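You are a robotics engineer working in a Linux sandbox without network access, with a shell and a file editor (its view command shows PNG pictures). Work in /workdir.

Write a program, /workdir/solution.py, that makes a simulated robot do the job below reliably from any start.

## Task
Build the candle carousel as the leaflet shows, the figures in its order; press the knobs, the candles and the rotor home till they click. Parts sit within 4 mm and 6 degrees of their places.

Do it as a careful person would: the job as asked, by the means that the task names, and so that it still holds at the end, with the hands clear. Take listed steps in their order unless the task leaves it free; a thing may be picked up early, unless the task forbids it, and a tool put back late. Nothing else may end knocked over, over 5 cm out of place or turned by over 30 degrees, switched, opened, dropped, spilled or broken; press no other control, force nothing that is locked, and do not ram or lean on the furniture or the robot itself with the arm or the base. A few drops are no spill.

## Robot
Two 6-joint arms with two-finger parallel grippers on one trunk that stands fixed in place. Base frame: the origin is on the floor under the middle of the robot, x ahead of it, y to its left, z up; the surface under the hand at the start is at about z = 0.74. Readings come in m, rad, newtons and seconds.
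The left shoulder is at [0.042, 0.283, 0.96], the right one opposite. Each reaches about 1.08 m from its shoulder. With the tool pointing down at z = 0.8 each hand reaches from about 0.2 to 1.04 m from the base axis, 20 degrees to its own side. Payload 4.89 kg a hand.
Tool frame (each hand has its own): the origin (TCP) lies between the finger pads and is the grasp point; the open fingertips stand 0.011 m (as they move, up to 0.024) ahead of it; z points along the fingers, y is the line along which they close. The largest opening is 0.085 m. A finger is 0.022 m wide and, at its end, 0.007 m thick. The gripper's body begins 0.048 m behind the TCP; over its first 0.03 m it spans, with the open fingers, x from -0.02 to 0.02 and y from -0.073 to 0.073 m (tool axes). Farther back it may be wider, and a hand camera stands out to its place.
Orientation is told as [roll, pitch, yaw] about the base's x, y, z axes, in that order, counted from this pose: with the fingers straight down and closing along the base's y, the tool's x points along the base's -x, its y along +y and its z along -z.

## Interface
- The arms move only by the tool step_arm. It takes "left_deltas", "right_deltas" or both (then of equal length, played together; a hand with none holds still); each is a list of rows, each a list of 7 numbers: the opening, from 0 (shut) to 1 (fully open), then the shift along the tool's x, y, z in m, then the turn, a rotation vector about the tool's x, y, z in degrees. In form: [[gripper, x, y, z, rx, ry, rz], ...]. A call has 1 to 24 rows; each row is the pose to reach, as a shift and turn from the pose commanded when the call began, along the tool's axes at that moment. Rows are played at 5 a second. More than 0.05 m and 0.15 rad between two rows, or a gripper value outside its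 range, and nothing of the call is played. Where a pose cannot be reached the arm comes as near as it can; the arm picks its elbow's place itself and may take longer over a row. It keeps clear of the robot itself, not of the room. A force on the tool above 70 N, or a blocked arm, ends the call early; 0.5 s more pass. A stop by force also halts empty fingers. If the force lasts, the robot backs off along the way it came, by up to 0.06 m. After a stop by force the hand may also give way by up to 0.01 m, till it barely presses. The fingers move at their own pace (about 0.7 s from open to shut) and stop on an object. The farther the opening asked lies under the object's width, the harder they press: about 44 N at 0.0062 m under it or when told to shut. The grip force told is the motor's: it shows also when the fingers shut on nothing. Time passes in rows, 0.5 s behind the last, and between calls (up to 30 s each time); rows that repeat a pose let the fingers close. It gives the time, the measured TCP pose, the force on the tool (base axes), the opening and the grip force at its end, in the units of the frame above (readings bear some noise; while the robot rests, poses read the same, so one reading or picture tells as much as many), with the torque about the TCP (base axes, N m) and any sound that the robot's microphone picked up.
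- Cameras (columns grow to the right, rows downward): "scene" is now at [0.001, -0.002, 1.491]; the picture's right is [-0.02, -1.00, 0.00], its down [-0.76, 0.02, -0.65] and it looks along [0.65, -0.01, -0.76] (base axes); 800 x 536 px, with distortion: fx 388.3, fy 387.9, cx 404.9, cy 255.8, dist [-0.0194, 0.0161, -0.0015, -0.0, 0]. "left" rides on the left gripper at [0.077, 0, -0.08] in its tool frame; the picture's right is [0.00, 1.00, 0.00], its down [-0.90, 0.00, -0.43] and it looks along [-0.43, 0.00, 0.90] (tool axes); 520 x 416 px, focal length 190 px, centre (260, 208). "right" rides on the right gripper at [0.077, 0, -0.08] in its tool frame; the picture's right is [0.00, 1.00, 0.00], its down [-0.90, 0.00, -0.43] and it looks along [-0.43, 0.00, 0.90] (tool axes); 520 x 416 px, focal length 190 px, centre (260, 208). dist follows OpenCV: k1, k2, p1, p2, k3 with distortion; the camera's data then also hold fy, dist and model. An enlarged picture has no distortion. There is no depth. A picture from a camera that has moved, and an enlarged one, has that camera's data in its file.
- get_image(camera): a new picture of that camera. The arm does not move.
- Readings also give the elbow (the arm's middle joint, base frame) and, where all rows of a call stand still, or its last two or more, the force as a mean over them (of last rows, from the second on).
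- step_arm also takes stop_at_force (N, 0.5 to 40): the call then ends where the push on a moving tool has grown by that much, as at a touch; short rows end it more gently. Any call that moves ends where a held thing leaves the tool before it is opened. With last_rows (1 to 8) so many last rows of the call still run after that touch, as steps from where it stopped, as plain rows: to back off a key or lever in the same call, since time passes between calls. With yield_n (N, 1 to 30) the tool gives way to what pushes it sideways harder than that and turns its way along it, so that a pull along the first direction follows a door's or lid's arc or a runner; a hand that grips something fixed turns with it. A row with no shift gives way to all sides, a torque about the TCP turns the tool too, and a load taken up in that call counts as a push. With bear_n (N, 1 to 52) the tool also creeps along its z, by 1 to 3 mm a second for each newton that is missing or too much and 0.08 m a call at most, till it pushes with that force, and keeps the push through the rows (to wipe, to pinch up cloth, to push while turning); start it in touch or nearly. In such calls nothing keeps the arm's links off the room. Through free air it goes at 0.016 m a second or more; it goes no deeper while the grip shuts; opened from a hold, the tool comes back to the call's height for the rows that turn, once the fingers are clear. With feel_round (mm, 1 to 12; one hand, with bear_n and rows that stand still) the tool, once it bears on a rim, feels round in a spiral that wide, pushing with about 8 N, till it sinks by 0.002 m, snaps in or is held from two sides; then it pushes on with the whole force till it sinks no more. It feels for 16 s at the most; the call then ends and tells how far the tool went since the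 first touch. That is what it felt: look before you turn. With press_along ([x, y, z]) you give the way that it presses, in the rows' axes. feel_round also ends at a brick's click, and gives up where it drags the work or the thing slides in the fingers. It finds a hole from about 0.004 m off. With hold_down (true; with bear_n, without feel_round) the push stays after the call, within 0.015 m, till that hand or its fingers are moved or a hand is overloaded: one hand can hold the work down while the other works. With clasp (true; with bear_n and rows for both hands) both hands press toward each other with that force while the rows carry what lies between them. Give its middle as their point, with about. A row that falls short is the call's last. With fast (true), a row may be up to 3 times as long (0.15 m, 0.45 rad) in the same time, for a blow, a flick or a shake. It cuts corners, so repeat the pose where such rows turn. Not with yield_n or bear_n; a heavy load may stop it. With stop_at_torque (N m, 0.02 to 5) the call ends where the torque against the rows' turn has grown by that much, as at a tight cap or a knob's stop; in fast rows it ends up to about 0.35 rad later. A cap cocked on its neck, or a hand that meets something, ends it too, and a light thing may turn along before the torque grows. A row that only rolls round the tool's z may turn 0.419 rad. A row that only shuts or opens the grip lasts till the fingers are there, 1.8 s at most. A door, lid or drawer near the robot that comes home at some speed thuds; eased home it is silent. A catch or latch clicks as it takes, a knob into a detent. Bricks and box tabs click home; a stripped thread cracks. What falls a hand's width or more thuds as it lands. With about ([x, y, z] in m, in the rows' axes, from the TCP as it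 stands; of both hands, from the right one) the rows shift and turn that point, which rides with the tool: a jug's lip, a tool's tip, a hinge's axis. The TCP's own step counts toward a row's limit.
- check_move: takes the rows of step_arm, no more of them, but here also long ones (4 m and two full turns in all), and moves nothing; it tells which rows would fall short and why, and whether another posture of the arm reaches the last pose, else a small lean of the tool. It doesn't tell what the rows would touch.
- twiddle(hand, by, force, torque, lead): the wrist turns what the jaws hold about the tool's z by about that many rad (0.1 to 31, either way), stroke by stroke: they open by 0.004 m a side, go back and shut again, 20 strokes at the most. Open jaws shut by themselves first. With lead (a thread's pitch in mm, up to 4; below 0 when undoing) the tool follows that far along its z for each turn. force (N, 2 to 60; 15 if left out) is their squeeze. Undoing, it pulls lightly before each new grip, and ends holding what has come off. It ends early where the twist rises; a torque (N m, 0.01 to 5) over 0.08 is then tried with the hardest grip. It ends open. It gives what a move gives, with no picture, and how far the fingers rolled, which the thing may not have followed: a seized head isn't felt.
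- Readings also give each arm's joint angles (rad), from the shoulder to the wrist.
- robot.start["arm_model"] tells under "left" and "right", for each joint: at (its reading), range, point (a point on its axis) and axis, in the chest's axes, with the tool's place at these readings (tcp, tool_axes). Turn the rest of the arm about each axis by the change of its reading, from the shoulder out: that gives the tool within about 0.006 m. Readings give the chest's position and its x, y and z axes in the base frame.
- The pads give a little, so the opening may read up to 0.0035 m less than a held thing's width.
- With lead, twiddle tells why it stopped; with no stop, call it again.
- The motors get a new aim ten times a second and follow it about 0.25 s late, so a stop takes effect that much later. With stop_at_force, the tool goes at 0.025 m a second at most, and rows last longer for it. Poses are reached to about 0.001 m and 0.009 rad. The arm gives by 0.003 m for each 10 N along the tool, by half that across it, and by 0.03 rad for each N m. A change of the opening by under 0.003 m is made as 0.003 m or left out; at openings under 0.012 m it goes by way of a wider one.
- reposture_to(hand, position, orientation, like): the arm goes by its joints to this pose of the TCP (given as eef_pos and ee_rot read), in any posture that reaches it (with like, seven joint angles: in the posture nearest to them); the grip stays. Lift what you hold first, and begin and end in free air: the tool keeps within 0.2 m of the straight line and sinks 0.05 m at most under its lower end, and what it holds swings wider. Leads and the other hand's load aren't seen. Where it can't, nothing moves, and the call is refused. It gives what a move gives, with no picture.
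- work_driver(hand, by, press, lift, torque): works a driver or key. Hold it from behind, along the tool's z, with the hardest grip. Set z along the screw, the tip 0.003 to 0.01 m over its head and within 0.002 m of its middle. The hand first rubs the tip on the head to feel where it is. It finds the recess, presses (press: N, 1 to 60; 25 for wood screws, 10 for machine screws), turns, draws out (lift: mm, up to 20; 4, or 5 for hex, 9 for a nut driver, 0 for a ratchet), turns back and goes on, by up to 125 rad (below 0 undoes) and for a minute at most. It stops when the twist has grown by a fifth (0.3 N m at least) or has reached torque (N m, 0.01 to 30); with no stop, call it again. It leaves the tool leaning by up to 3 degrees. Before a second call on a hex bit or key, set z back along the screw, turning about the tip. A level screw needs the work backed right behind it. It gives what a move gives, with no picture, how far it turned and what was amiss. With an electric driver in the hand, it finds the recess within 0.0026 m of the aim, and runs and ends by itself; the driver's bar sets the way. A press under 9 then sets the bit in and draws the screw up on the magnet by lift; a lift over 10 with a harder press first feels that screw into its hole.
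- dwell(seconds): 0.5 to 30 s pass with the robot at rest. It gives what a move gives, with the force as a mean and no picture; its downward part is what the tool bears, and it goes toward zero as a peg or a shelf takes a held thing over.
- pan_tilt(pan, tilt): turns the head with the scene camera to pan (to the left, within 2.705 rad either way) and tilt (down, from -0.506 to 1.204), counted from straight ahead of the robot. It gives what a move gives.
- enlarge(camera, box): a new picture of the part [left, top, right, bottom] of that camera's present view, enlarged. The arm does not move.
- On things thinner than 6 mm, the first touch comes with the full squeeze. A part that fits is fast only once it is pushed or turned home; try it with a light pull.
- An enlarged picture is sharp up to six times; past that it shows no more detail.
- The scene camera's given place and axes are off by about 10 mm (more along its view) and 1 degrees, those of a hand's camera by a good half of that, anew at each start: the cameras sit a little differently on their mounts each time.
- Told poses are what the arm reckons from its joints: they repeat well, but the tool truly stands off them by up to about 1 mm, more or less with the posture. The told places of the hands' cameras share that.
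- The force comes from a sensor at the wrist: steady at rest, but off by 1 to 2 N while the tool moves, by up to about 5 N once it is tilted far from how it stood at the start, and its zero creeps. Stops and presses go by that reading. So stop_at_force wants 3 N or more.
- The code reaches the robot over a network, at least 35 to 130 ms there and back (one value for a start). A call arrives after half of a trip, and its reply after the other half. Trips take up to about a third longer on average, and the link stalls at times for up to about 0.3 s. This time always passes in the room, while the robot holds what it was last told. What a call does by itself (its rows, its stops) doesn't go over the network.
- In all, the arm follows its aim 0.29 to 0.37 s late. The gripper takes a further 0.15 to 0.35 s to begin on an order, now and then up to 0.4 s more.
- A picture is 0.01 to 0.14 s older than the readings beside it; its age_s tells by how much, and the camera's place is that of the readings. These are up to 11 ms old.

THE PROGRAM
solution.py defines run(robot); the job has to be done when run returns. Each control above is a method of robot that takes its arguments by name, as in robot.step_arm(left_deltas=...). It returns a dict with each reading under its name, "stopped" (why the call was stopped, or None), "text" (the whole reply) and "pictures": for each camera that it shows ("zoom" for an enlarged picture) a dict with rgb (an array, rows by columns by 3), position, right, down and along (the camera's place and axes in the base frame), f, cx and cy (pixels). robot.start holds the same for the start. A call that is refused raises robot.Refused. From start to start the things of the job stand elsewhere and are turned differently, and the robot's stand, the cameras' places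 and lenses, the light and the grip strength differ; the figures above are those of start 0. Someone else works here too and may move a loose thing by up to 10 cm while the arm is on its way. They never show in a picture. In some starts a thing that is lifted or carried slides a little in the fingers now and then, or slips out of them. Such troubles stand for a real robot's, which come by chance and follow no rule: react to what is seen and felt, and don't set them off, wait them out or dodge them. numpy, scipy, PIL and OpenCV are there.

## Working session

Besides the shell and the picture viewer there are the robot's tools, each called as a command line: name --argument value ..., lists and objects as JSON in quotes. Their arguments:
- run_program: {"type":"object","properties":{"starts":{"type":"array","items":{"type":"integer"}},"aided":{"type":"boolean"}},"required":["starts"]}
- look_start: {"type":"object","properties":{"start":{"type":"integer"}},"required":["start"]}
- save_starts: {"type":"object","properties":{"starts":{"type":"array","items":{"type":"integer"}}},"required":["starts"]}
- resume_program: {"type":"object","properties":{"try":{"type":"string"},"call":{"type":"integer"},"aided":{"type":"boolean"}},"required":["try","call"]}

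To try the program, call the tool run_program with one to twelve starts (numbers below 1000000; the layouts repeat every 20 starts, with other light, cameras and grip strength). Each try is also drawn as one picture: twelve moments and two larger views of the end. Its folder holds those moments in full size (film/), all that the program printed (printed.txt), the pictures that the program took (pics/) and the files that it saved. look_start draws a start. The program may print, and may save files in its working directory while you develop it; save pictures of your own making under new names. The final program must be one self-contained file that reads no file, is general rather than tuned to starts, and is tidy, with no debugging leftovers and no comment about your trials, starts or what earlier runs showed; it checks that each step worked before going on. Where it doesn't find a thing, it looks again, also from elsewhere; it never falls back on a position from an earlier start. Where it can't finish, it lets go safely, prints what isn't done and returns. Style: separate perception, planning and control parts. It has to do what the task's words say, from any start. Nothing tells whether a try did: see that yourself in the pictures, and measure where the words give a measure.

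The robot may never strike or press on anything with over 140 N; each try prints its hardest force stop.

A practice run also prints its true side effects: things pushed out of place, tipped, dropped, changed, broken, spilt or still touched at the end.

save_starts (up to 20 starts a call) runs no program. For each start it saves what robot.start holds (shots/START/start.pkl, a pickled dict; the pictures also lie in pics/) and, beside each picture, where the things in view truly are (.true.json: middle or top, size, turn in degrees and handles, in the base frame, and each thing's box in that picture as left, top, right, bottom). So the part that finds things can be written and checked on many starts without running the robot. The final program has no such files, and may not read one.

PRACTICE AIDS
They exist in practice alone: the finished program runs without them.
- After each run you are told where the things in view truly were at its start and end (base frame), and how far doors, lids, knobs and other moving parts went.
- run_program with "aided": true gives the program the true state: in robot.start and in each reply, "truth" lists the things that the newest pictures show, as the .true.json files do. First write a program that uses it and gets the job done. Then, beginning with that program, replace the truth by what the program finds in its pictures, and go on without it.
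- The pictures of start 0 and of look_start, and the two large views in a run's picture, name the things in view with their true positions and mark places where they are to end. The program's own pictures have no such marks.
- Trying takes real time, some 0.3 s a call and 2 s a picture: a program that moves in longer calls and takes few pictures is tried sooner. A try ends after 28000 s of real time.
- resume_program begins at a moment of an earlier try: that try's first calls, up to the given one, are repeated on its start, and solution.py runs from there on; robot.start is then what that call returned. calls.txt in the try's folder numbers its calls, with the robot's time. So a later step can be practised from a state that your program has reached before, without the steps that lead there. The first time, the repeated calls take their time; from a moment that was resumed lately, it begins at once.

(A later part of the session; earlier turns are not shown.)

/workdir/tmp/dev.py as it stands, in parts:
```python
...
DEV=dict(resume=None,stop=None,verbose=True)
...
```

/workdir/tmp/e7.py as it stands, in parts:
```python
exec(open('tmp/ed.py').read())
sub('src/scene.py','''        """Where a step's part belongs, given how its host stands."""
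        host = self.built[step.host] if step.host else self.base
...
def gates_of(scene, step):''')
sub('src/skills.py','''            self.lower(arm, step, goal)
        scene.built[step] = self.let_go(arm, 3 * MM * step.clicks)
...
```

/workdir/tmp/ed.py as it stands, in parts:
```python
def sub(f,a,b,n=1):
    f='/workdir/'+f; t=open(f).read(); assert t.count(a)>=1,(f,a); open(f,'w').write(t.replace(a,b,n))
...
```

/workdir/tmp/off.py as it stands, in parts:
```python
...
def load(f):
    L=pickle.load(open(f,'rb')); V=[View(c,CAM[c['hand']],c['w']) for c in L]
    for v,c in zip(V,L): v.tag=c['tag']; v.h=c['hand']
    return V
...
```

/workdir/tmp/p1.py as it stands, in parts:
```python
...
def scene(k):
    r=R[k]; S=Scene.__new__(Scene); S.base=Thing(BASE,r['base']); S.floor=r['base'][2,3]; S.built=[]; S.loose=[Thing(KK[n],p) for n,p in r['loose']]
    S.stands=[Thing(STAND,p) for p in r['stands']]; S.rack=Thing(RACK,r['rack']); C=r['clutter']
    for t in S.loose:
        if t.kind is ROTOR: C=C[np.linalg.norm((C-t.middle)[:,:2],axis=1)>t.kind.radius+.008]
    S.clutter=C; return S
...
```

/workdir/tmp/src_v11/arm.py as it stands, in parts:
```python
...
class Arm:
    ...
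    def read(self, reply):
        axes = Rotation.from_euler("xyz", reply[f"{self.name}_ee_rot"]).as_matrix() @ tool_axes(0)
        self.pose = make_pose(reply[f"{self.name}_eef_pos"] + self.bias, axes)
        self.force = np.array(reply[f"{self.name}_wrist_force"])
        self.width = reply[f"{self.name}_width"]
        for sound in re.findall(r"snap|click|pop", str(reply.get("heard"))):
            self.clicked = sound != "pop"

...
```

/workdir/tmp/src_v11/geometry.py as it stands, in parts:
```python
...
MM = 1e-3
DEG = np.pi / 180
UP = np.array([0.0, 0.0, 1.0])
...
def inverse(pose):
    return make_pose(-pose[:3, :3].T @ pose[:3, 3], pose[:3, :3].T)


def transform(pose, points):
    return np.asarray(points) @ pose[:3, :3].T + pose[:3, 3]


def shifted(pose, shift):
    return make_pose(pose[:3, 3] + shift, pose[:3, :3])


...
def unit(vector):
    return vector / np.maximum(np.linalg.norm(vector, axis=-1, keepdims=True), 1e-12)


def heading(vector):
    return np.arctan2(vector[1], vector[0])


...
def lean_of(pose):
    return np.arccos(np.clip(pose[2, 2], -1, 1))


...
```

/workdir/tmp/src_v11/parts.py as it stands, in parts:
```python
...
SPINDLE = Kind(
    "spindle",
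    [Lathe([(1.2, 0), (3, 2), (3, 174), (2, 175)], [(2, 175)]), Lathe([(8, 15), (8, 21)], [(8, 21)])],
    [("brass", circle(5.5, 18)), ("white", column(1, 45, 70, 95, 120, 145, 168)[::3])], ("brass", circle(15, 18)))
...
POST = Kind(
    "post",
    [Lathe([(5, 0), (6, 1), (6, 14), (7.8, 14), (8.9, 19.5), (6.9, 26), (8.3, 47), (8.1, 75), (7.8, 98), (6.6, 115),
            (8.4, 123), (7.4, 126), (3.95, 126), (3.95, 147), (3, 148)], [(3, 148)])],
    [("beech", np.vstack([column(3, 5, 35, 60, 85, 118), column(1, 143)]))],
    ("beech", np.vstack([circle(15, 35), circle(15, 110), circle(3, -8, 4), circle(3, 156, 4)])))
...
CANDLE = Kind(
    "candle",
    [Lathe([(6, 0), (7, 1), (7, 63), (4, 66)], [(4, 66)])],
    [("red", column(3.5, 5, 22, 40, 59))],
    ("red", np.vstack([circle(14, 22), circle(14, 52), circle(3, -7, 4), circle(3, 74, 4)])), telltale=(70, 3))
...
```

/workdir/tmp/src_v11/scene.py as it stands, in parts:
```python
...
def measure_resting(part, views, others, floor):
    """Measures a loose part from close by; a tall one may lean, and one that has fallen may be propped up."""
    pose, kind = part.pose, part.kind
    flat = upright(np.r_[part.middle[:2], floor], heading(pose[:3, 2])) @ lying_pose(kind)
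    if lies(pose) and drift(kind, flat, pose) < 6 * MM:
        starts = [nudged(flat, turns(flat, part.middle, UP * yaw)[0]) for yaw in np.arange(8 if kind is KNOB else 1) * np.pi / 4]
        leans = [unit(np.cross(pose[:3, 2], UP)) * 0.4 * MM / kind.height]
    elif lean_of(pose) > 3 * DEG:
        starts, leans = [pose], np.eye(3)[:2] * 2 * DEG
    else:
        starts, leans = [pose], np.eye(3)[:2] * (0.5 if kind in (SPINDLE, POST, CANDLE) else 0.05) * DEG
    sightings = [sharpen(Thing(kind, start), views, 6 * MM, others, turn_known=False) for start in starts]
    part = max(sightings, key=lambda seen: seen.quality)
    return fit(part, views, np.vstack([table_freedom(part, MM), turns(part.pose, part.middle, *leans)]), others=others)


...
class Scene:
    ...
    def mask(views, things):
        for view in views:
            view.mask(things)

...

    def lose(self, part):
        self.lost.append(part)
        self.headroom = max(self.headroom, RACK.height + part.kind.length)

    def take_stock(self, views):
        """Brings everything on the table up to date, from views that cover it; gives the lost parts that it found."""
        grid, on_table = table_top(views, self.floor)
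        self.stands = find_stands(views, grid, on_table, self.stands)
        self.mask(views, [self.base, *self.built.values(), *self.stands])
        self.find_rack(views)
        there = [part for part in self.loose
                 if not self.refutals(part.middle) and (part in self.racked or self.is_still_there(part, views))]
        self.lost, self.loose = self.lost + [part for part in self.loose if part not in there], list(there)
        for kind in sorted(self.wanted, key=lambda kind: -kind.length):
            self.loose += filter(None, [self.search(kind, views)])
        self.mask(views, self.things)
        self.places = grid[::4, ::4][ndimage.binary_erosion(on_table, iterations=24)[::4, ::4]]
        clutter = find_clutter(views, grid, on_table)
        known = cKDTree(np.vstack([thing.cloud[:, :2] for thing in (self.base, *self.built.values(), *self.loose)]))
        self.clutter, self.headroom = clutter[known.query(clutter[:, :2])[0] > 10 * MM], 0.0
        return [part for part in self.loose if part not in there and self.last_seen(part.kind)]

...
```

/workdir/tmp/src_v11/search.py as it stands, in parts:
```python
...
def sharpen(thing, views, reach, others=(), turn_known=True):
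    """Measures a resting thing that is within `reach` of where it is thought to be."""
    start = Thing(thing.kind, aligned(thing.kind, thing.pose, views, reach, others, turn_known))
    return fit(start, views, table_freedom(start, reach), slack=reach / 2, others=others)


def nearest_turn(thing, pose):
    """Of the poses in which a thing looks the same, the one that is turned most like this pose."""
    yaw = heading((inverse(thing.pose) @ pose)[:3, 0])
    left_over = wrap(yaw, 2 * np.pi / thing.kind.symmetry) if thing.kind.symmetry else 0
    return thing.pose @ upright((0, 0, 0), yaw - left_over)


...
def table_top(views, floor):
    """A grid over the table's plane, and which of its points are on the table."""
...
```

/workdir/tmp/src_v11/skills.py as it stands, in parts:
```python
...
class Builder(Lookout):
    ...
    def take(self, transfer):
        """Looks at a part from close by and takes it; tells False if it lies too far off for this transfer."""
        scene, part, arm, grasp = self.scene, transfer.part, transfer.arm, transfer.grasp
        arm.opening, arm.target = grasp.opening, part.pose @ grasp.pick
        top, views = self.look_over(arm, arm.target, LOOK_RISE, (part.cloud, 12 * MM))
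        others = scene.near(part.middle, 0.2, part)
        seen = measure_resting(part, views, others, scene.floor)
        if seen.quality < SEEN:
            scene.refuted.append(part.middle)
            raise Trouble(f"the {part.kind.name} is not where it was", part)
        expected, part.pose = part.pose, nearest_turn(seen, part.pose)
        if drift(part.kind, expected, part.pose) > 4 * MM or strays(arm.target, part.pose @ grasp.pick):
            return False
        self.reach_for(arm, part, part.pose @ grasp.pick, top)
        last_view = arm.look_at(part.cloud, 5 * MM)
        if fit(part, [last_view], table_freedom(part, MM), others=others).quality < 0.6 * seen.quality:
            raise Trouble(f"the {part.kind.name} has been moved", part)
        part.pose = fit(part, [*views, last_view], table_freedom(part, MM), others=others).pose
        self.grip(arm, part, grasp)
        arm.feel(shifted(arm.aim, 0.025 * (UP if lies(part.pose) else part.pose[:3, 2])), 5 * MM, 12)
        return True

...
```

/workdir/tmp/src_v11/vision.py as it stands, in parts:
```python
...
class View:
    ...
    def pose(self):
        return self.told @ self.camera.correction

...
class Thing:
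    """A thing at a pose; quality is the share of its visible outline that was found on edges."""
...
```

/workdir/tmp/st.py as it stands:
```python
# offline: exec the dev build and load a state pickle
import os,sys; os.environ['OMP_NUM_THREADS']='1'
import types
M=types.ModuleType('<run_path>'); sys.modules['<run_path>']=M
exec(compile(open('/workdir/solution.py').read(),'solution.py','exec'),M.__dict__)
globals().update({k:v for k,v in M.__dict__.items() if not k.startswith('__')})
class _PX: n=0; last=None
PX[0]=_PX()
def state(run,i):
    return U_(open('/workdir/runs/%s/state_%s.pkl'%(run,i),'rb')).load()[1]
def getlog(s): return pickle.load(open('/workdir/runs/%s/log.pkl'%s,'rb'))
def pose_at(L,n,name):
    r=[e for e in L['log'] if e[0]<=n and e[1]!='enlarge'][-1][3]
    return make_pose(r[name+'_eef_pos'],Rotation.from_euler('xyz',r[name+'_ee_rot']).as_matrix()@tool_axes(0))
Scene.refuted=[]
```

```bash
cd /workdir; cat > tmp/e.py <<'E'
exec(open('/workdir/tmp/ed.py').read())
sub('src/scene.py',"        grid, on_table = table_top(views, self.floor)\n","        self.mask(views, [])\n        grid, on_table = table_top(views, self.floor)\n")
E
python tmp/e.py; ./mk "DEV['keys']=('Trouble','Error','NOT','END','TOP','WANTED','Not done'); DEV['maxrec']=14"; grep -n "" runs/043_start65/full.txt | sed -n '/STEP 11/,/STEP 15/p' | grep -v "play\|sink" | cut -c1-190 | head -150
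```

```text
3040 lines
439:[626] STEP 11 candle 
440:[626]  plan candle right pick -109/15/0 place -30/15/-0 cost 0.7 
441:[630]   fit#271 sharpen candle q0.38 [-1.  -1.5 -2.8  0.   0.   0. ]
442:[630]   fit#272 measure_resting candle q0.58 [-1.2 -2.  -2.5 -0.1 -0.  -0. ]
443:[630]  plan candle right pick -124/15/0 place -30/15/-0 cost 0.6 
444:[634]   fit#273 sharpen candle q0.57 [-0.  -0.4 -0.7  0.   0.   0. ]
445:[634]   fit#274 measure_resting candle q0.57 [-0. -0. -0. -0.  0.  0.]
446:[637]   fit#275 take candle q0.64 [-0.4 -0.2  0.3  0.   0.   0. ]
447:[637]   fit#276 take candle q0.59 [-0.1  0.  -0.2  0.   0.   0. ]
448:[639]   fit#277 measure_gripped candle q0.30 [-0.3 -0.1  0.2  0.   0.   0. ]
449:[647]   fit#278 sharpen base q0.90 [-0.6  0.1 -0.   0.  -0.   0. ]
450:[649]   fit#279 refined candle q0.45 [-0.   0.   0.2  0.1  0.1  0. ]
451:[649]   fit#280 refined candle q0.96 [0.1 0.  6.4 0.2 0.4 0. ]
452:Trouble: the candle slid in the fingers.
453:[659]   fit#281 sharpen base q0.90 [-0.3 -0.   0.7 -0.  -0.  -0. ]
454:[659]   fit#282 measure_seated spindle q0.87 [-0.5 -0.4  0.   0.2 -0.9  0. ]
455:[659]   fit#283 measure_seated turntable q0.90 [-0.2 -0.1 -0.   0.2 -0.  -0. ]
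456:[659]   fit#284 measure_seated post q0.87 [ 0.3 -0.2  0.   0.  -0.1  0. ]
457:[659]   fit#285 measure_seated post q0.85 [-0.2  0.6 -0.   0.2  0.3 -0. ]
458:[659]   fit#286 measure_seated crossbar q0.72 [-0.3  0.2 -0.1  0.3 -3.5  0.2]
459:[659]   fit#287 measure_seated knob q0.76 [ 0.9  0.2 -0.  -0.1 -0.3 -0. ]
460:[659]   fit#288 measure_seated knob q0.77 [-0.6 -1.  -0.  -0.1 -0.2 -0. ]
461:[659]  recovered; loose:  ['candle']
462:[659] STEP 11 candle 
463:[665]   fit#289 sharpen base q0.91 [ 0.4  0.1 -0.7  0.   0.   0.1]
464:[667]   fit#290 refined candle q0.94 [-0. -0. -0.  0. -0.  0.]
465:[667]   fit#291 refined candle q0.93 [-0.1 -0.   0.1  0.  -0.1 -0. ]
469:[680]   ! heard: snap
470:[689]   fit#292 sharpen base q0.89 [-0.  -0.2 -0.3  0.  -0.  -0.1]
471:[689]   fit#293 measure_seated candle q0.93 [-0.2 -0.1  0.4 -0.  -0.3 -0. ]
472:[689]   home candle [  0.   -0.3   0.4  -0.2   0.3 134.8]
473:[689]  built candle [ 0.  -0.3  0. ] lean 0.3
474:[689] STEP 12 candle 
475:[689]  plan candle right pick 11/30/0 place 15/30/-0 cost 0.5 
476:[693]   fit#294 sharpen candle q0.30 [-2.6  0.5  2.3  0.   0.   0. ]
477:[693]   fit#295 measure_resting candle q0.30 [-0.   0.   0.1  0.1 -0.  -0. ]
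478:Trouble: the candle is not where it was.
479:[710]   fit#296 sharpen base q0.92 [-0.4  0.2  1.   0.  -0.  -0. ]
480:[710]   fit#297 measure_seated spindle q0.87 [-0.6 -0.  -0.1  0.4 -0.9  0. ]
481:[710]   fit#298 measure_seated turntable q0.91 [-0.  -0.4 -0.  -0.2 -0.1 -0. ]
482:[710]   fit#299 measure_seated post q0.94 [ 0.4 -0.3  0.   0.  -0.2 -0. ]
483:[710]   fit#300 measure_seated post q0.87 [-0.1  0.4  0.   0.1  0.1 -0. ]
484:[710]   fit#301 measure_seated crossbar q0.76 [ 0.1 -0.1 -0.1 -0.1 -0.2 -0.1]
485:[710]   fit#302 measure_seated knob q0.72 [ 0.1  0.1 -0.1  0.4 -0.3  0. ]
486:[710]   fit#303 measure_seated knob q0.78 [ 0.3 -0.2 -0.   0.1  0.1  0. ]
487:[710]   fit#304 measure_seated candle q0.91 [-0.5 -0.4 -0.  -0.3  0.5 -0. ]
488:[745]   fit#305 measure_freely candle q0.62 [-0.8 -2.1 -1.  -0.3  2.6  8. ]
489:[745]   fit#306 measure_freely candle q0.88 [-0.9 -0.9 -0.3 -0.6  0.8 16.7]
490:[745]   fit#307 measure_freely candle q0.87 [ 0.2 -0.2 -0.1  0.   0.   0. ]
491:[745]   fit#308 measure_freely candle q0.58 [ 2.3  1.9 -1.5  0.  -1.3 -2.2]
492:[745]   fit#309 measure_freely candle q0.79 [-0.6  0.5  2.   1.8 -0.1  0.5]
493:[745]   fit#310 measure_freely candle q0.83 [ 1.  -0.   0.1  0.7 -1.4  9.4]
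494:[745]   fit#311 measure_freely candle q0.84 [ 0.  -0.3 -0.1  0.   0.   0. ]
495:[745]   fit#312 measure_freely candle q0.59 [ 0.6 -1.3 -1.1 -0.2  0.3 -0. ]
496:[745]   fit#313 measure_freely candle q0.60 [ 1.   2.8 -2.8  1.8  0.1  0.1]
497:[745]   fit#314 measure_freely candle q0.69 [-0.7  4.2 -4.1  2.9  0.7  0.1]
498:[745]   fit#315 measure_freely candle q0.75 [ 0.9  0.9 -0.7  0.   0.   0. ]
499:[745]   fit#316 measure_freely candle q0.88 [ 0.3 -0.4 -0.  -0.3 -0.9 10.7]
500:[745]   fit#317 measure_freely candle q0.87 [ 0.2 -0.2 -0.   0.   0.   0. ]
501:[745]   fit#318 measure_freely candle q0.71 [-0.6  1.8 -0.3 -2.6  2.9 -0.3]
502:[745]   fit#319 measure_freely candle q0.76 [ 0.4 -0.2  0.3 -1.3 -1.4  0.2]
503:[745]   fit#320 measure_freely candle q0.69 [-0.1  0.3  2.6  2.2  0.1 -0.7]
504:[745]   fit#321 measure_freely candle q0.90 [-0.8  0.3  5.2 -7.9  0.3 -1.2]
505:[745]   fit#322 measure_freely candle q0.51 [ 2.9 -1.  -0.   0.5  1.1 -1.2]
506:[745]   fit#323 measure_freely candle q0.51 [-1.3 -0.7  2.5 -0.6 -4.1  0.4]
507:[745]   fit#324 measure_freely candle q0.00 [0. 0. 0. 0. 0. 0.]
508:[745]   fit#325 measure_freely candle q0.50 [ 1.1  0.8  1.8 -0.  -2.4  3.9]
509:[745]   fit#326 measure_freely candle q0.76 [-0.   0.3 -4.5 -3.7  0.3 -0.4]
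510:[745]   fit#327 measure_freely candle q0.47 [-0.4  2.5  3.1 -0.9  1.9 -1. ]
511:[745]   fit#328 measure_freely candle q0.58 [-0.6  3.6  3.6 -0.3  2.7  0.4]
512:[745]   fit#329 measure_freely candle q0.73 [-0.7  0.   0.3  0.3 -0.  -0.6]
513:[745]   fit#330 measure_freely candle q0.39 [-0.8  0.9 -1.8 -0.7  3.8  1.2]
514:[745]   fit#331 measure_freely candle q0.37 [ 0.1 -1.6  0.1  1.   1.8  0.8]
515:[745]   fit#332 measure_freely candle q0.41 [ 0.9  0.7 -1.4  0.7 -0.5 -0.4]
516:[745]   fit#333 measure_freely candle q0.57 [-1.3  0.3 -0.1  0.8 -3.4 -3.1]
517:[745]   fit#334 measure_freely candle q0.76 [ 0.3 -0.1 -1.  -0.5  3.  -0.3]
518:[745]   fit#335 measure_freely candle q0.76 [ 0.9 -0.6 -1.3 -1.7  7.5 -1. ]
519:[753]   fit#336 measure_freely candle q0.45 [ 0.3  0.2 -0.4  1.4 -1.2  0.1]
520:[753]   fit#337 measure_freely candle q0.37 [ 0.3 -0.1 -0.9 -0.9 -0.1  0.4]
521:[753]   fit#338 measure_freely candle q0.47 [-0.2  0.9 -1.   0.9  0.5  0.3]
522:[753]   fit#339 measure_freely candle q0.48 [ 0.4 -0.9  0.1 -0.7 -0.1 -0.1]
523:[753]   fit#340 measure_freely candle q0.32 [-0.1 -0.5  0.6  0.   0.   0. ]
524:[753]   fit#341 measure_freely candle q0.33 [-0.2 -0.2 -1.2 -0.9 -0.9  0.2]
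525:[753]   fit#342 measure_freely candle q0.42 [ 1.3  0.5  1.1 -1.7  1.1  1.5]
526:[753]   fit#343 measure_freely candle q0.40 [-0.  -0.2  0.4  0.5  2.9 -0.4]
527:[753]   fit#344 measure_freely candle q0.30 [-0.3 -0.8  1.1 -0.2  0.7  0.9]
528:[753]   fit#345 measure_freely candle q0.42 [-0.4 -0.3  1.1  1.5  0.2  0.3]
529:[753]   fit#346 measure_freely candle q0.38 [ 0.1 -0.2 -0.5  0.2 -0.8  0. ]
530:[753]   CONFIRM candle 3 [625. 481. 742.] lean 95 q0.76 -> []
531:[753]  recovered; loose: WANTED ['candle']
532:[753] STEP 12 candle 
533:[753]  plan candle left pick -49/15/0 place 15/15/-0 cost 0.7 
534:[758]   fit#347 sharpen candle q0.93 [ 0.2 -1.5  0.1  0.   0.   0. ]
535:[758]   fit#348 measure_resting candle q0.93 [-0.1  0.  -0.   0.   0.1 -0. ]
536:[758]  plan candle left pick -49/15/-0 place 15/15/-0 cost 0.6 
537:[762]   fit#349 sharpen candle q0.91 [ 0.1 -0.2 -0.   0.   0.   0. ]
538:[762]   fit#350 measure_resting candle q0.91 [ 0. -0. -0. -0. -0. -0.]
539:[765]   fit#351 take candle q0.98 [ 0.5 -0.5 -0.5  0.   0.   0. ]
540:[765]   fit#352 take candle q0.93 [ 0.1 -0.  -0.1  0.   0.   0. ]
541:[767]   fit#353 measure_gripped candle q0.63 [-0.2 -0.1 -0.1 -0.1  0.1 -0. ]
542:[774]   fit#354 sharpen base q0.91 [ 0.9  0.8 -1.6  0.   0.   0.1]
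543:[776]   fit#355 refined candle q0.97 [ 0.1  0.   0.   0.  -0.  -0. ]
544:[776]   fit#356 refined candle q0.97 [ 0.1  0.   0.   0.  -0.1 -0. ]
548:[789]   ! heard: snap
549:[798]   fit#357 sharpen base q0.92 [-0.3  0.  -0.3  0.   0.  -0. ]
550:[798]   fit#358 measure_seated candle q0.96 [ 0.  -0.   0.3 -0.   0.1  0. ]
551:[798]   home candle [-0.1 -0.2  0.3 -0.  -0.  74.8]
552:[798]  built candle [-0.1 -0.2  0. ] lean 0.0
553:[798] STEP 13 candle 
554:[798]  plan candle left pick -139/15/0 place -180/15/0 cost 0.8 
555:[803]   fit#359 sharpen candle q0.97 [-1.6 -1.6  0.2  0.   0.   0. ]
556:[803]   fit#360 measure_resting candle q0.97 [-0.  0. -0.  0.  0. -0.]
557:[803]  plan candle left pick -139/15/-0 place -180/15/0 cost 0.8 
558:[807]   fit#361 sharpen candle q0.99 [-0.1 -0.2 -0.6  0.   0.   0. ]
559:[807]   fit#362 measure_resting candle q0.99 [-0.1 -0.1  0.  -0.1  0.1 -0. ]
560:[810]   fit#363 take candle q0.95 [-0.3 -0.2 -0.1  0.   0.   0. ]
561:[810]   fit#364 take candle q0.98 [0.  0.  0.1 0.  0.  0. ]
562:[812]   fit#365 measure_gripped candle q0.60 [-0.2  0.   0.1 -0.1 -0.1  0. ]
563:[819]   fit#366 sharpen base q0.87 [ 0.   0.1  0.3 -0.  -0.   0. ]
564:[821]   fit#367 refined candle q0.95 [ 0.2 -0.   0.   0.  -0.2 -0. ]
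565:[821]   fit#368 refined candle q0.95 [ 0.2 -0.  -0.1  0.  -0.3 -0. ]
569:[834]   ! heard: snap
570:[843]   fit#369 sharpen base q0.88 [ 0.2 -0.1  0.3 -0.  -0.  -0.1]
571:[843]   fit#370 measure_seated candle q0.92 [ 1.   0.4  0.6 -0.1 -0.6 -0. ]
572:[843]   home candle [  0.1  -0.8   0.6  -0.4  -0.3 -30.1]
573:[843]  built candle [ 0.1 -0.8  0. ] lean 0.4
574:[843] STEP 14 candle 
575:Trouble: no candle was found.
576:[857]   fit#371 sharpen base q0.94 [-0.2 -0.3  0.1  0.   0.   0.1]
577:[857]   fit#372 measure_seated spindle q0.88 [-0.6 -0.4 -0.   0.3 -0.8  0. ]
578:[857]   fit#373 measure_seated turntable q0.91 [ 0.1  0.5 -0.  -0.2  0.1 -0. ]
579:[857]   fit#374 measure_seated post q0.91 [ 0.4 -0.4  0.  -0.3  0.2  0. ]
580:[857]   fit#375 measure_seated post q0.95 [-0.1  0.3 -0.  -0.1 -0.   0. ]
581:[857]   fit#376 measure_seated crossbar q0.84 [ 0.2 -0.2 -0.1 -0.5  0.8 -0.3]
582:[857]   fit#377 measure_seated knob q0.80 [-0.7 -0.7 -0.1 -0.  -0.1 -0. ]
583:[857]   fit#378 measure_seated knob q0.79 [ 0.3 -0.2 -0.1 -0.8 -0.3  0. ]
584:[857]   fit#379 measure_seated candle q0.92 [ 0.1  0.5  0.   0.3  0.1 -0. ]
585:[857]   fit#380 measure_seated candle q0.93 [-0.1  0.1  0.  -0.   0.  -0. ]
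586:[857]   fit#381 measure_seated candle q0.94 [-0.6 -0.1  0.  -0.1  0.3 -0. ]
587:[892]   fit#382 measure_freely candle q0.85 [  0.5  -0.3  -5.5   3.8   0.5 -10.9]
588:[892]   fit#383 measure_freely candle q0.85 [ 0.1 -0.2 -0.6  0.   0.   0. ]
589:[892]   fit#384 measure_freely candle q0.86 [ 0.4  0.1  1.  -0.6 -0.8 14.2]
590:[892]   fit#385 measure_freely candle q0.86 [ 0.1 -0.1  0.2  0.   0.   0. ]
591:[892]   fit#386 measure_freely candle q0.59 [-0.5 -0.8 -0.2 -0.6  1.2  0.4]
592:[892]   fit#387 measure_freely candle q0.87 [ 0.4  0.4  0.4  0.2 -0.4 -8.9]
593:[892]   fit#388 measure_freely candle q0.86 [0.1 0.1 0.1 0.  0.  0. ]
594:[892]   fit#389 measure_freely candle q0.86 [  0.6  -0.4  -0.2  -1.1  -0.5 -12.7]
595:[892]   fit#390 measure_freely candle q0.85 [0.1 0.1 0.1 0.  0.  0. ]
596:[892]   fit#391 measure_freely candle q0.51 [-1.6  2.1  0.3  2.   1.2  0.1]
597:[892]   fit#392 measure_freely candle q0.53 [-0.6  0.5  0.4  0.   0.   0. ]
```

```bash
cd /workdir; grep -n "" runs/043_start65/full.txt | sed -n '/STEP 14/,/STEP 15/p' | grep -v "play\|sink\|measure_freely\|measure_seated" | cut -c1-190 | head -50; cat tmp/pp.py; cat > tmp/e1.py <<'E'
exec(open('/workdir/tmp/dr.py').read())
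DEV['verbose']=False
run='043_start65'
for i in (0,6,7,11,'r3',13,14,15):
    s=state(run,i).scene
    print(i,(s.rack.middle*1000).round(),heading(s.rack.pose[:3,0])/DEG,[(p.kind.name[0],(p.middle*1000).round().tolist()) for p in s.loose if p.kind in (CANDLE,POST,SPINDLE)],np.round(s.refuted,3).tolist())
E
python tmp/e1.py; python tmp/pp.py 043_start65 626 640 0.6 3
```

```text
574:[843] STEP 14 candle 
575:Trouble: no candle was found.
576:[857]   fit#371 sharpen base q0.94 [-0.2 -0.3  0.1  0.   0.   0.1]
629:[900]   CONFIRM candle 3 [643. 482. 741.] lean 85 q0.83 -> []
630:[900]  recovered; loose: WANTED ['candle']
631:[900] STEP 14 candle 
632:Trouble: no candle was found.
633:[916]   fit#424 sharpen base q0.93 [-0.2 -0.1  0.1  0.  -0.   0. ]
679:[958]   CONFIRM candle 3 [ 687. -314.  777.] lean 0 q0.84 -> [([687.0, -316.0, 778.0], 0, 0.84)]
680:[958]  recovered; loose:  []
681:[958] STEP 14 candle 
682:[958]  plan candle right pick -142/15/0 place -180/15/0 cost 0.6 
683:[963]   fit#470 sharpen candle q0.90 [-0.1 -0.1  0.   0.   0.   0. ]
684:[963]   fit#471 measure_resting candle q0.90 [ 0.  -0.1 -0.  -0.1 -0.1  0. ]
685:[966]   fit#472 take candle q0.96 [-0.4 -0.1 -0.2  0.   0.   0. ]
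686:[966]   fit#473 take candle q0.92 [-0.   0.1  0.   0.   0.   0. ]
687:[968]   fit#474 measure_gripped candle q0.61 [ 0.1  0.4 -0.3  0.1  0.1 -0. ]
688:[977]   fit#475 sharpen base q0.84 [-0.3  0.6  1.1 -0.  -0.   0. ]
689:[979]   fit#476 refined candle q0.94 [ 0.1 -0.1 -0.  -0.1 -0.1  0. ]
690:[979]   fit#477 refined candle q0.94 [ 0.1 -0.1 -0.  -0.1 -0.1  0. ]
694:[992]   ! heard: snap
695:[1001]   fit#478 sharpen base q0.87 [-0.1  0.1 -0.  -0.   0.   0.6]
697:[1001]   home candle [  0.3  -0.3   0.3  -0.2  -0.1 -90.1]
698:[1001]  built candle [ 0.3 -0.3  0. ] lean 0.2
699:[1001] STEP 15 rotor 
exec(open('/workdir/tmp/lg.py').read().split("if __name__")[0])
L=getlog(sys.argv[1]); lo,hi=int(sys.argv[2]),int(sys.argv[3]); sc=float(sys.argv[4]) if len(sys.argv)>4 else .75
ims=[]
for n in sorted(L['pics']):
    if lo<=n<=hi:
        im=cv2.resize(picture(L,n),None,fx=sc,fy=sc,interpolation=cv2.INTER_AREA); e=[x for x in L['log'] if x[0]==n][0]
        cv2.putText(im,'n%d %s'%(n,e[2].get('camera')),(4,16),0,.5,(255,255,0),2); ims.append(im)
sheet(ims,int(sys.argv[5]) if len(sys.argv)>5 else 4)
0 [ 731. -273.  749.] 101.250744105747 [('s', [731.0, -273.0, 832.0]), ('p', [744.0, -341.0, 818.0]), ('p', [717.0, -206.0, 818.0]), ('c', [694.0, -351.0, 777.0]), ('c', [685.0, -306.0, 777.0]), ('c', [676.0, -261.0, 777.0]), ('c', [667.0, -216.0, 777.0])] []
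6 [ 731. -273.  749.] 101.250744105747 [('p', [744.0, -341.0, 818.0]), ('p', [717.0, -206.0, 818.0]), ('c', [694.0, -351.0, 777.0]), ('c', [685.0, -306.0, 777.0]), ('c', [676.0, -261.0, 777.0]), ('c', [667.0, -216.0, 777.0])] []
7 [ 731. -273.  749.] 101.250744105747 [('p', [717.0, -206.0, 818.0]), ('c', [694.0, -351.0, 777.0]), ('c', [685.0, -306.0, 777.0]), ('c', [676.0, -261.0, 777.0]), ('c', [667.0, -216.0, 777.0])] []
11 [ 731. -273.  749.] 101.250744105747 [('c', [685.0, -306.0, 777.0]), ('c', [676.0, -261.0, 777.0]), ('c', [667.0, -216.0, 777.0])] []
r3 [ 731. -273.  749.] 101.250744105747 [('c', [685.0, -306.0, 777.0]), ('c', [676.0, -261.0, 777.0]), ('c', [667.0, -216.0, 777.0])] [[0.685, -0.306, 0.777]]
13 [ 731. -273.  749.] 101.250744105747 [('c', [667.0, -216.0, 777.0])] [[0.685, -0.306, 0.777], [0.625, 0.481, 0.742]]
14 [ 731. -273.  749.] 101.250744105747 [('c', [687.0, -316.0, 778.0])] [[0.625, 0.481, 0.742], [0.643, 0.482, 0.741]]
15 [ 731. -273.  749.] 101.250744105747 [] [[0.625, 0.481, 0.742], [0.643, 0.482, 0.741]]
```

View /workdir/tmp/a.png

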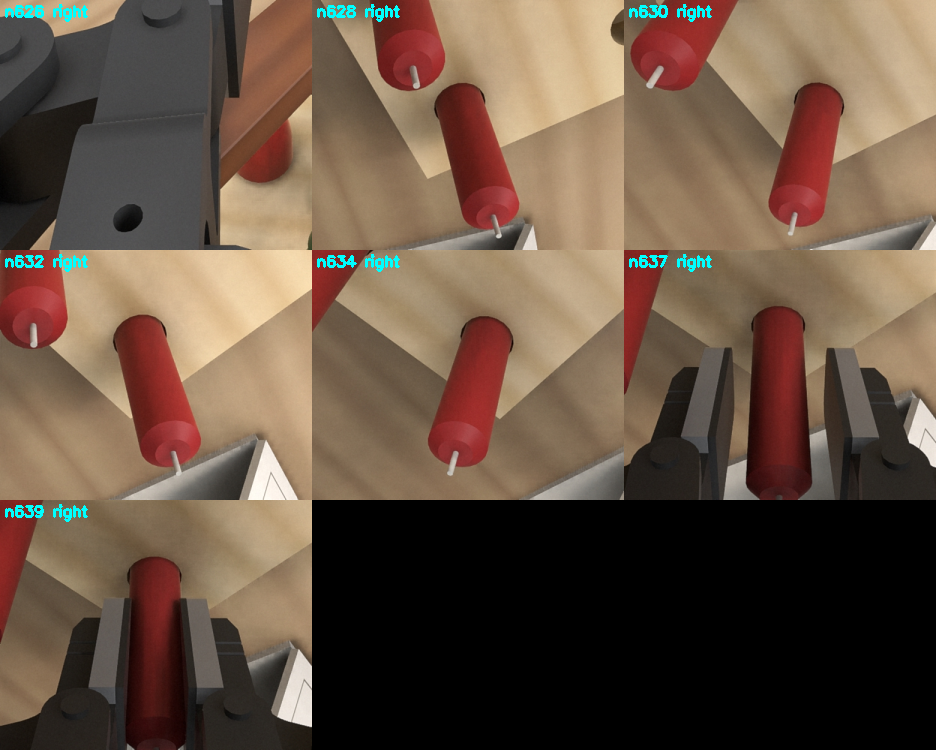

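```bash
cd /workdir; cat > tmp/e2.py <<'E'
exec(open('/workdir/tmp/dr.py').read())
import glob,json,time
DEV['verbose']=False
for d in sorted(glob.glob('/workdir/runs/0[34]*')):
    run=d.split('/')[-1]; k=int(run.split('start')[1])%20
    if int(run[:3])<36: continue
    T={}
    for f in glob.glob('/workdir/shots/%d/pics/*.true.json'%k):
        for t in json.load(open(f))['things']: T[(t['name'],tuple(t['centre']))]=t
    f=[f for f in sorted(glob.glob(d+'/state_*.pkl'),key=os.path.getmtime)]
    if not f: continue
    try: s=state(run,f[0].split('state_')[1][:-4]).scene
    except Exception as e: print(run,e); continue
    if not s.rack: continue
    sp=[np.array(x['centre']) for x in T.values() if 'spindle' in x['name'] and 'bearing' not in x['name']][0]
    print(run,'q%.2f'%s.rack.quality,((inverse(s.rack.pose)@np.r_[sp,1])[:2]*1000).round(1),end=' | ')
E
python tmp/e2.py
```

```text
036_start21 q0.93 [ 0.1 -0.3] | 036_start28 q0.89 [0.7 0.7] | 036_start33 q0.92 [-1.   0.7] | 036_start47 q0.94 [-0.3  0.7] | 037_start21 q0.92 [ 0.2 -0.5] | 037_start28 q0.91 [0.9 0.5] | 037_start33 q0.92 [-1.   0.7] | 037_start47 q0.94 [-0.3  0.6] | 038_start28 q0.89 [0.8 0.6] | 038_start47 q0.94 [-0.4  0.6] | 039_start28 q0.88 [0.9 0.6] | 039_start47 q0.95 [-0.4  0.6] | 040_start28 q0.90 [1.  0.5] | 040_start47 q0.95 [-0.4  0.6] | 041_start54 q0.94 [-0.5 -0.8] | 041_start55 q0.88 [-0.9 -1.1] | 041_start56 q0.95 [ 0.4 -0.5] | 041_start57 q0.89 [0.6 0.2] | 041_start58 q0.67 [ 0.5 -0. ] | 041_start59 q0.91 [-0.  -0.1] | 041_start60 q0.83 [1.  0.8] | 041_start61 q0.93 [ 0.4 -0.2] | 042_start57 q0.90 [1.  0.3] | 042_start63 q0.89 [-0.6  0.3] | 042_start66 q0.73 [ 4.6 -3.4] | 042_start68 q0.87 [-0.9  0.8] | 042_start69 q0.88 [-1.8 -1.5] | 042_start70 q0.94 [-1.1  1.2] | 043_start62 q0.91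 [-1.1 -2.2] | 043_start64 q0.94 [-1.6  0.1] | 043_start65 q0.76 [-8.8 -0.4] | 043_start66 q0.68 [0.1 1.8] | 043_start71 q0.93 [ 0.7 -1.4] | 043_start72 q0.88 [-0.8  0.4] | 043_start73 q0.82 [1.9 0.6] | 043_start74 q0.93 [ 0.3 -0.3] | 
```

```bash
cd /workdir; python tmp/pp.py 043_start65 746 753 0.6 3
```

```text
(no output)
```

View /workdir/tmp/a.png

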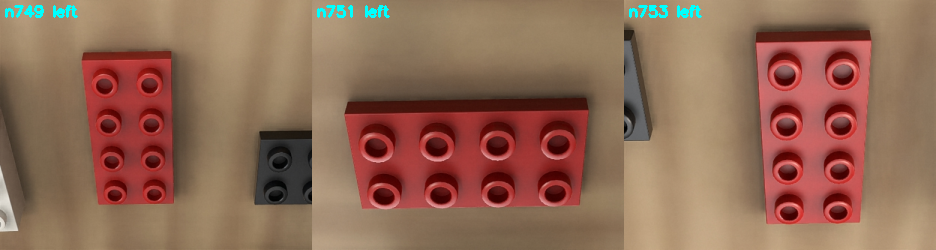

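```bash
cd /workdir; ls runs/043_start72 runs/043_start72/film | head -60; for k in 71 72; do grep -B8 "fingers met" runs/043_start$k/full.txt | cut -c1-160; done; grep -A30 "STEP 15" runs/043_start72/full.txt | tail -12| cut -c1-160; tail -22 runs/043_start72/full.txt | cut -c1-160
```

```text
runs/043_start72:
calls.txt
film
film.png
full.txt
log.pkl
pics
printed.txt
solution.py
state_0.pkl
state_1.pkl
state_10.pkl
state_11.pkl
state_12.pkl
state_13.pkl
state_14.pkl
state_15.pkl
state_2.pkl
state_3.pkl
state_4.pkl
state_5.pkl
state_6.pkl
state_7.pkl
state_8.pkl
state_9.pkl
state_r1.pkl
state_r2.pkl
state_r3.pkl
state_r4.pkl
state_r5.pkl
stock_1.pkl
stock_2.pkl
stock_3.pkl

runs/043_start72/film:
00_0s.png
01_37s.png
02_98s.png
03_166s.png
04_235s.png
05_324s.png
06_496s.png
07_680s.png
08_882s.png
09_1032s.png
10_1205s.png
11_1358s.png
[289]   fit#123 measure_seated turntable q0.72 [-0.3 -0.4  0.   0.3  0.3  3.9]
[289]   fit#124 measure_seated snowman q0.85 [ 0.3  0.1  0.8  0.9 -0.3  0.1]
[289]   home snowman [ 0.4 -0.1  0.8  0.7 -0.6 -0. ]
[289]  built snowman [ 0.4 -0.1  0. ] lean 5.0
[289] STEP 5 fir 
[289]  plan fir right pick -60/15/0 place 180/15/0 cost 9.4 STAGING
[293]   fit#125 sharpen fir q0.93 [-0.3  0.5  1.8  0.   0.   0. ]
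[293]   fit#126 measure_resting fir q0.93 [-0.   0.   0.1  0.   0.  -0. ]
Trouble: the fingers met something.
[194]   fit#39 measure_seated spindle q0.93 [-0.1 -0.  -0.   2.5  3.6  0. ]
[194]   fit#40 measure_seated turntable q0.84 [ 1.2 -1.1  0.1 -2.6 -3.6  1.4]
[194]   home turntable [-0.1 -0.1  0.1 -0.4 -0.  -4.3]
[194]  built turntable [-0.1 -0.1  0. ] lean 0.4
[194] STEP 3 gnome 
[194]  plan gnome right pick 15/35/0 place -4/35/0 cost 0.9 
[199]   fit#41 sharpen gnome q0.99 [-2.2 -1.7  3.6  0.   0.   0. ]
[199]   fit#42 measure_resting gnome q0.99 [-0. -0.  0.  0.  0.  0.]
Trouble: the fingers met something.
[970]   fit#385 measure_seated post q0.86 [-0.2 -0.3 -0.  -0.2 -0.   0. ]
[970]   fit#386 measure_seated post q0.87 [ 0.1  0.5  0.   0.4  0.  -0. ]
[970]   fit#387 measure_seated crossbar q0.81 [-0.6  0.6 -0.1  0.2 -0.8 -0.1]
[970]   fit#388 measure_seated knob q0.72 [-0.3 -0.7 -0.   0.7 -0.4  0. ]
[970]   fit#389 measure_seated knob q0.92 [ 0.8 -0.1 -0.   0.2 -0.5  0. ]
[970]   fit#390 measure_seated candle q0.90 [-0.  -0.2 -0.  -0.1  0.1 -0. ]
[970]   fit#391 measure_seated candle q0.91 [-0.2 -0.2  0.  -0.3  0.2 -0. ]
[970]   fit#392 measure_seated candle q0.93 [-0.1  0.4  0.   0.3  0.1  0. ]
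[970]   fit#393 measure_seated candle q0.93 [ 0.  -0.8  0.  -0.1 -0.1  0. ]
[970]   fit#394 measure_seated rotor q0.84 [-0.2  0.2 -0.   0.8 -0.1 -0. ]
The carousel is built.
END t=1358 open []
[947]   play 3 6 True F [1.1 1.9 0.9] w15.2 err [-0.3  0.4  0.2] part [  2.3   2.2 189.1]
[948]   play 7 6 False F [0.9 1.8 2.4] w15.2 err [ 0.1  0.4 -0. ] part [  2.3   1.7 188.1]
[951]   ! heard: snap
[960]   fit#380 sharpen base q0.97 [-0.1  0.2  0.4  0.   0.  -0.1]
[960]   fit#381 measure_seated rotor q0.88 [-0.1 -0.3  0.1 -0.8 -0.8 -0. ]
[960]   home rotor [  2.    2.1   0.1  -1.3   0.3 -44.9]
[960]  built rotor [2.  2.1 0. ] lean 1.3
[970]   fit#382 sharpen base q0.91 [ 0.3 -0.  -0.1 -0.  -0.   0.1]
[970]   fit#383 measure_seated spindle q0.85 [-0.2 -0.2 -0.  -0.8 -0.1 -0. ]
[970]   fit#384 measure_seated turntable q0.84 [ 0.9 -0.1  0.  -0.6 -1.7 -0. ]
[970]   fit#385 measure_seated post q0.86 [-0.2 -0.3 -0.  -0.2 -0.   0. ]
[970]   fit#386 measure_seated post q0.87 [ 0.1  0.5  0.   0.4  0.  -0. ]
[970]   fit#387 measure_seated crossbar q0.81 [-0.6  0.6 -0.1  0.2 -0.8 -0.1]
[970]   fit#388 measure_seated knob q0.72 [-0.3 -0.7 -0.   0.7 -0.4  0. ]
[970]   fit#389 measure_seated knob q0.92 [ 0.8 -0.1 -0.   0.2 -0.5  0. ]
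[970]   fit#390 measure_seated candle q0.90 [-0.  -0.2 -0.  -0.1  0.1 -0. ]
[970]   fit#391 measure_seated candle q0.91 [-0.2 -0.2  0.  -0.3  0.2 -0. ]
[970]   fit#392 measure_seated candle q0.93 [-0.1  0.4  0.   0.3  0.1  0. ]
[970]   fit#393 measure_seated candle q0.93 [ 0.  -0.8  0.  -0.1 -0.1  0. ]
[970]   fit#394 measure_seated rotor q0.84 [-0.2  0.2 -0.   0.8 -0.1 -0. ]
The carousel is built.
END t=1358 open []
```

```bash
cd /workdir; cat > tmp/e3.py <<'E'
exec(open('/workdir/tmp/dr.py').read())
import glob
for d in sorted(glob.glob('/workdir/runs/0[34]*')):
    run=d.split('/')[-1]
    if int(run[:3])<int(sys.argv[1]) or not os.path.exists(d+'/full.txt') or 'is built' not in open(d+'/full.txt').read(): continue
    L=getlog(run); F=L['fits']
    last=lambda k:[f for f in F if f['kind']==k][-1]
    try: B=last('base')['pose']; r=last('rotor')['pose']; s=last('spindle')['pose']; c=last('crossbar')['pose']; t=last('turntable')['pose']
    except IndexError: continue
    fr=unit(B[:3,3]*(-1,-1,0)); A=np.array([fr,np.cross(UP,fr)])
    o=lambda T,h:(A@(transform(T,UP*h*MM)-B[:3,3])*1000).round(1)
    R=o(r,21); print(run,'rotor',R,'|%.1f|'%np.linalg.norm(R),'lean %.1f'%(lean_of(r)/DEG),'foot',o(s,0),'sp127',o(s,127),'bar',o(c,5),'tt',o(t,3),'lean %.1f'%(lean_of(t)/DEG))
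    del L
E
python tmp/e3.py 30
```

```text
030_start35 rotor [2.2 0.7] |2.3| lean 0.6 foot [0.  0.3] sp127 [1.3 0.4] bar [ 0.7 -0.7] tt [1.  0.7] lean 1.1
030_start36 rotor [-1.4  2.6] |3.0| lean 1.5 foot [-0.4  0.1] sp127 [-0.2  2.1] bar [0.6 0.3] tt [-0.1  0.2] lean 1.1
030_start38 rotor [-1.   3.7] |3.8| lean 1.4 foot [-0.1  0.7] sp127 [-1.1  2.2] bar [0.3 1.3] tt [-1.4  0.9] lean 1.0
030_start39 rotor [ 0.1 -2.4] |2.4| lean 0.9 foot [-1.1 -0.6] sp127 [ 0.5 -1.9] bar [ 0.5 -0.4] tt [-1.1 -0.8] lean 1.4
031_start34 rotor [ 1.6 -4.6] |4.9| lean 1.8 foot [-0.6 -0.4] sp127 [ 1.2 -3.2] bar [ 0.2 -1.5] tt [-0.4 -0.5] lean 1.6
031_start37 rotor [ 1.5 -1.3] |2.0| lean 0.9 foot [ 0.4 -0.1] sp127 [ 0.1 -0.8] bar [-0.3  0.1] tt [-0. -0.] lean 1.6
031_start40 rotor [-1.8  2. ] |2.7| lean 0.8 foot [-0.3  0.1] sp127 [-1.2  1.2] bar [-0.3  0. ] tt [-1.   0.3] lean 1.4
031_start50 rotor [ 2.6 -2.4] |3.5| lean 1.4 foot [-0.1  0.1] sp127 [ 2.1 -1.4] bar [ 0.8 -0.2] tt [-0.  -0.5] lean 2.2
031_start51 rotor [ 2.5 -1.6] |3.0| lean 1.1 foot [-0.9  0. ] sp127 [ 1.3 -1.1] bar [0.5 0.3] tt [-0.5 -0.7] lean 2.2
031_start52 rotor [ 1.8 -1.4] |2.3| lean 1.2 foot [0.3 0.3] sp127 [ 2.1 -0.6] bar [0.2 0.5] tt [0.9 0. ] lean 2.4
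031_start53 rotor [-2.3  2.7] |3.5| lean 1.1 foot [-0.6  0.5] sp127 [-0.6  1.9] bar [-0.5  0.7] tt [-0.7  1. ] lean 1.0
033_start41 rotor [-1.9  0.5] |2.0| lean 0.7 foot [0.4 0.2] sp127 [-1.1  0.4] bar [ 0.3 -0.1] tt [-0.5  1. ] lean 0.6
033_start42 rotor [ 0.4 -3.1] |3.1| lean 0.9 foot [ 0.1 -0.1] sp127 [-1.  -2.4] bar [-0.1 -0.5] tt [ 0.4 -1.1] lean 1.1
033_start43 rotor [ 2.3 -2.7] |3.5| lean 1.5 foot [0.2 0. ] sp127 [ 1.1 -1.8] bar [ 0.3 -0.8] tt [ 0.3 -0.4] lean 3.3
033_start45 rotor [1.4 2. ] |2.4| lean 0.8 foot [0.1 0.2] sp127 [1.6 1.2] bar [-0.2 -0. ] tt [0.2 0.8] lean 2.2
033_start46 rotor [-1.4  0.8] |1.6| lean 0.1 foot [-0.3  0.2] sp127 [-1.7  1.3] bar [ 0.  -0.3] tt [-1.2  0.5] lean 0.9
033_start48 rotor [ 3.4 -0.7] |3.5| lean 1.2 foot [0.1 0.8] sp127 [ 2.1 -0.6] bar [1.1 0.7] tt [-0.1  0.1] lean 1.7
033_start49 rotor [1.8 1.9] |2.6| lean 0.8 foot [0.5 0.4] sp127 [2.7 1.1] bar [0.2 0.4] tt [0.8 0.2] lean 1.8
041_start54 rotor [2.1 2. ] |2.9| lean 1.1 foot [-0.   0.1] sp127 [1.7 2. ] bar [0.1 0.5] tt [ 0.3 -0.7] lean 2.5
041_start55 rotor [2.6 2.3] |3.5| lean 1.1 foot [-0.4  0.5] sp127 [2.  1.9] bar [0.7 0.5] tt [0. 1.] lean 2.1
041_start56 rotor [-0.6 -2.7] |2.8| lean 0.9 foot [0.4 0.1] sp127 [-0.5 -2.2] bar [ 0.3 -0.6] tt [-0.4 -1. ] lean 1.4
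041_start58 rotor [-1.2 -0.9] |1.5| lean 0.4 foot [-0.2  0.1] sp127 [-0.5 -0.5] bar [0.7 0.6] tt [-0.6 -0.2] lean 0.6
041_start59 rotor [ 2.2 -2.6] |3.4| lean 1.5 foot [-0.1 -0.2] sp127 [ 1.  -1.8] bar [ 0.  -0.8] tt [-0.2 -0.4] lean 2.9
041_start60 rotor [-2.2  0.4] |2.2| lean 0.9 foot [0.5 0.2] sp127 [-1.3  0.4] bar [-0.2  0.1] tt [0.1 1.2] lean 0.7
041_start61 rotor [-1.3 -3.5] |3.7| lean 1.3 foot [-0.1 -0.6] sp127 [-0.5 -0.5] bar [-0.3 -0.8] tt [-0.7 -0.5] lean 1.2
042_start70 rotor [ 1.2 -3. ] |3.2| lean 0.6 foot [-0.3 -0. ] sp127 [ 1.4 -2. ] bar [-0.1 -1. ] tt [ 0.5 -1.5] lean 1.9
043_start62 rotor [ 0.8 -3.1] |3.2| lean 1.1 foot [0.5 0.1] sp127 [-1.  -1.8] bar [ 0.1 -0.3] tt [ 0.1 -1.1] lean 1.5
043_start64 rotor [-0.7 -1.6] |1.7| lean 0.6 foot [-1.  -0.1] sp127 [ 0.9 -1.2] bar [-0.7 -0.1] tt [-0.5 -1.1] lean 0.9
043_start65 rotor [2.7 1.9] |3.3| lean 1.0 foot [-0.3  0.2] sp127 [2.3 1.2] bar [0.9 0.1] tt [0.5 1. ] lean 1.9
043_start66 rotor [1.1 0.6] |1.3| lean 0.3 foot [-0.1  0.2] sp127 [1.  0.5] bar [ 0.  -0.9] tt [0.3 1. ] lean 0.9
043_start71 rotor [-1.8  3. ] |3.5| lean 1.2 foot [-0.2  0.1] sp127 [-1.6  1.6] bar [-0.2  0.8] tt [-1.   0.6] lean 1.3
043_start72 rotor [ 2.9 -2.7] |4.0| lean 1.4 foot [ 0.5 -0.1] sp127 [ 0.7 -1.7] bar [ 0.7 -0.6] tt [ 0.2 -0.2] lean 2.8
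043_start73 rotor [1.9 1.7] |2.5| lean 0.8 foot [0.2 0.7] sp127 [1.1 1.2] bar [0.1 0.5] tt [0.4 1.6] lean 2.0
043_start74 rotor [ 2.3 -2.3] |3.3| lean 1.2 foot [-0.4 -0.5] sp127 [ 0.5 -2.9] bar [ 0.7 -0.2] tt [-0.4 -0.7] lean 2.0
```

```bash
cd /workdir; cat > tmp/e.py <<'E'
exec(open('/workdir/tmp/ed.py').read())
# rack follows its parts
sub('src/scene.py','''    def lose(self, part):
''','''    def correct(self, part, pose):
        """Takes a loose part to have this pose; if it stands in the rack, the rack and its other parts are off as much."""
        shift = (pose - part.pose)[:3, 3] * (1, 1, 0)
        for thing in (self.rack, *self.racked) if part in self.racked else ():
            thing.pose = shifted(thing.pose, shift)
        part.pose = pose

    def lose(self, part):
''')
sub('src/skills.py','''        expected, part.pose = part.pose, nearest_turn(seen, part.pose)
''','''        expected = part.pose
        scene.correct(part, nearest_turn(seen, expected))
''')
sub('src/scene.py','''    sightings = [sharpen(Thing(kind, start), views, 6 * MM, others, turn_known=False) for start in starts]
    part = max(sightings, key=lambda seen: seen.quality)
''','''    for reach in (6 * MM, 14 * MM):
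        sightings = [sharpen(Thing(kind, start), views, reach, others, turn_known=False) for start in starts]
        part = max(sightings + [part] * (reach > 6 * MM), key=lambda seen: seen.quality)
        if part.quality > 0.7:
            break
''')
E
python tmp/e.py; sed -n 18,38p src/scene.py
```

```text
def measure_resting(part, views, others, floor):
    """Measures a loose part from close by; a tall one may lean, and one that has fallen may be propped up."""
    pose, kind = part.pose, part.kind
    flat = upright(np.r_[part.middle[:2], floor], heading(pose[:3, 2])) @ lying_pose(kind)
    if lies(pose) and drift(kind, flat, pose) < 6 * MM:
        starts = [nudged(flat, turns(flat, part.middle, UP * yaw)[0]) for yaw in np.arange(8 if kind is KNOB else 1) * np.pi / 4]
        leans = [unit(np.cross(pose[:3, 2], UP)) * 0.4 * MM / kind.height]
    elif lean_of(pose) > 3 * DEG:
        starts, leans = [pose], np.eye(3)[:2] * 2 * DEG
    else:
        starts, leans = [pose], np.eye(3)[:2] * (0.5 if kind in (SPINDLE, POST, CANDLE) else 0.05) * DEG
    for reach in (6 * MM, 14 * MM):
        sightings = [sharpen(Thing(kind, start), views, reach, others, turn_known=False) for start in starts]
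        part = max(sightings + [part] * (reach > 6 * MM), key=lambda seen: seen.quality)
        if part.quality > 0.7:
            break
    return fit(part, views, np.vstack([table_freedom(part, MM), turns(part.pose, part.middle, *leans)]), others=others)
```

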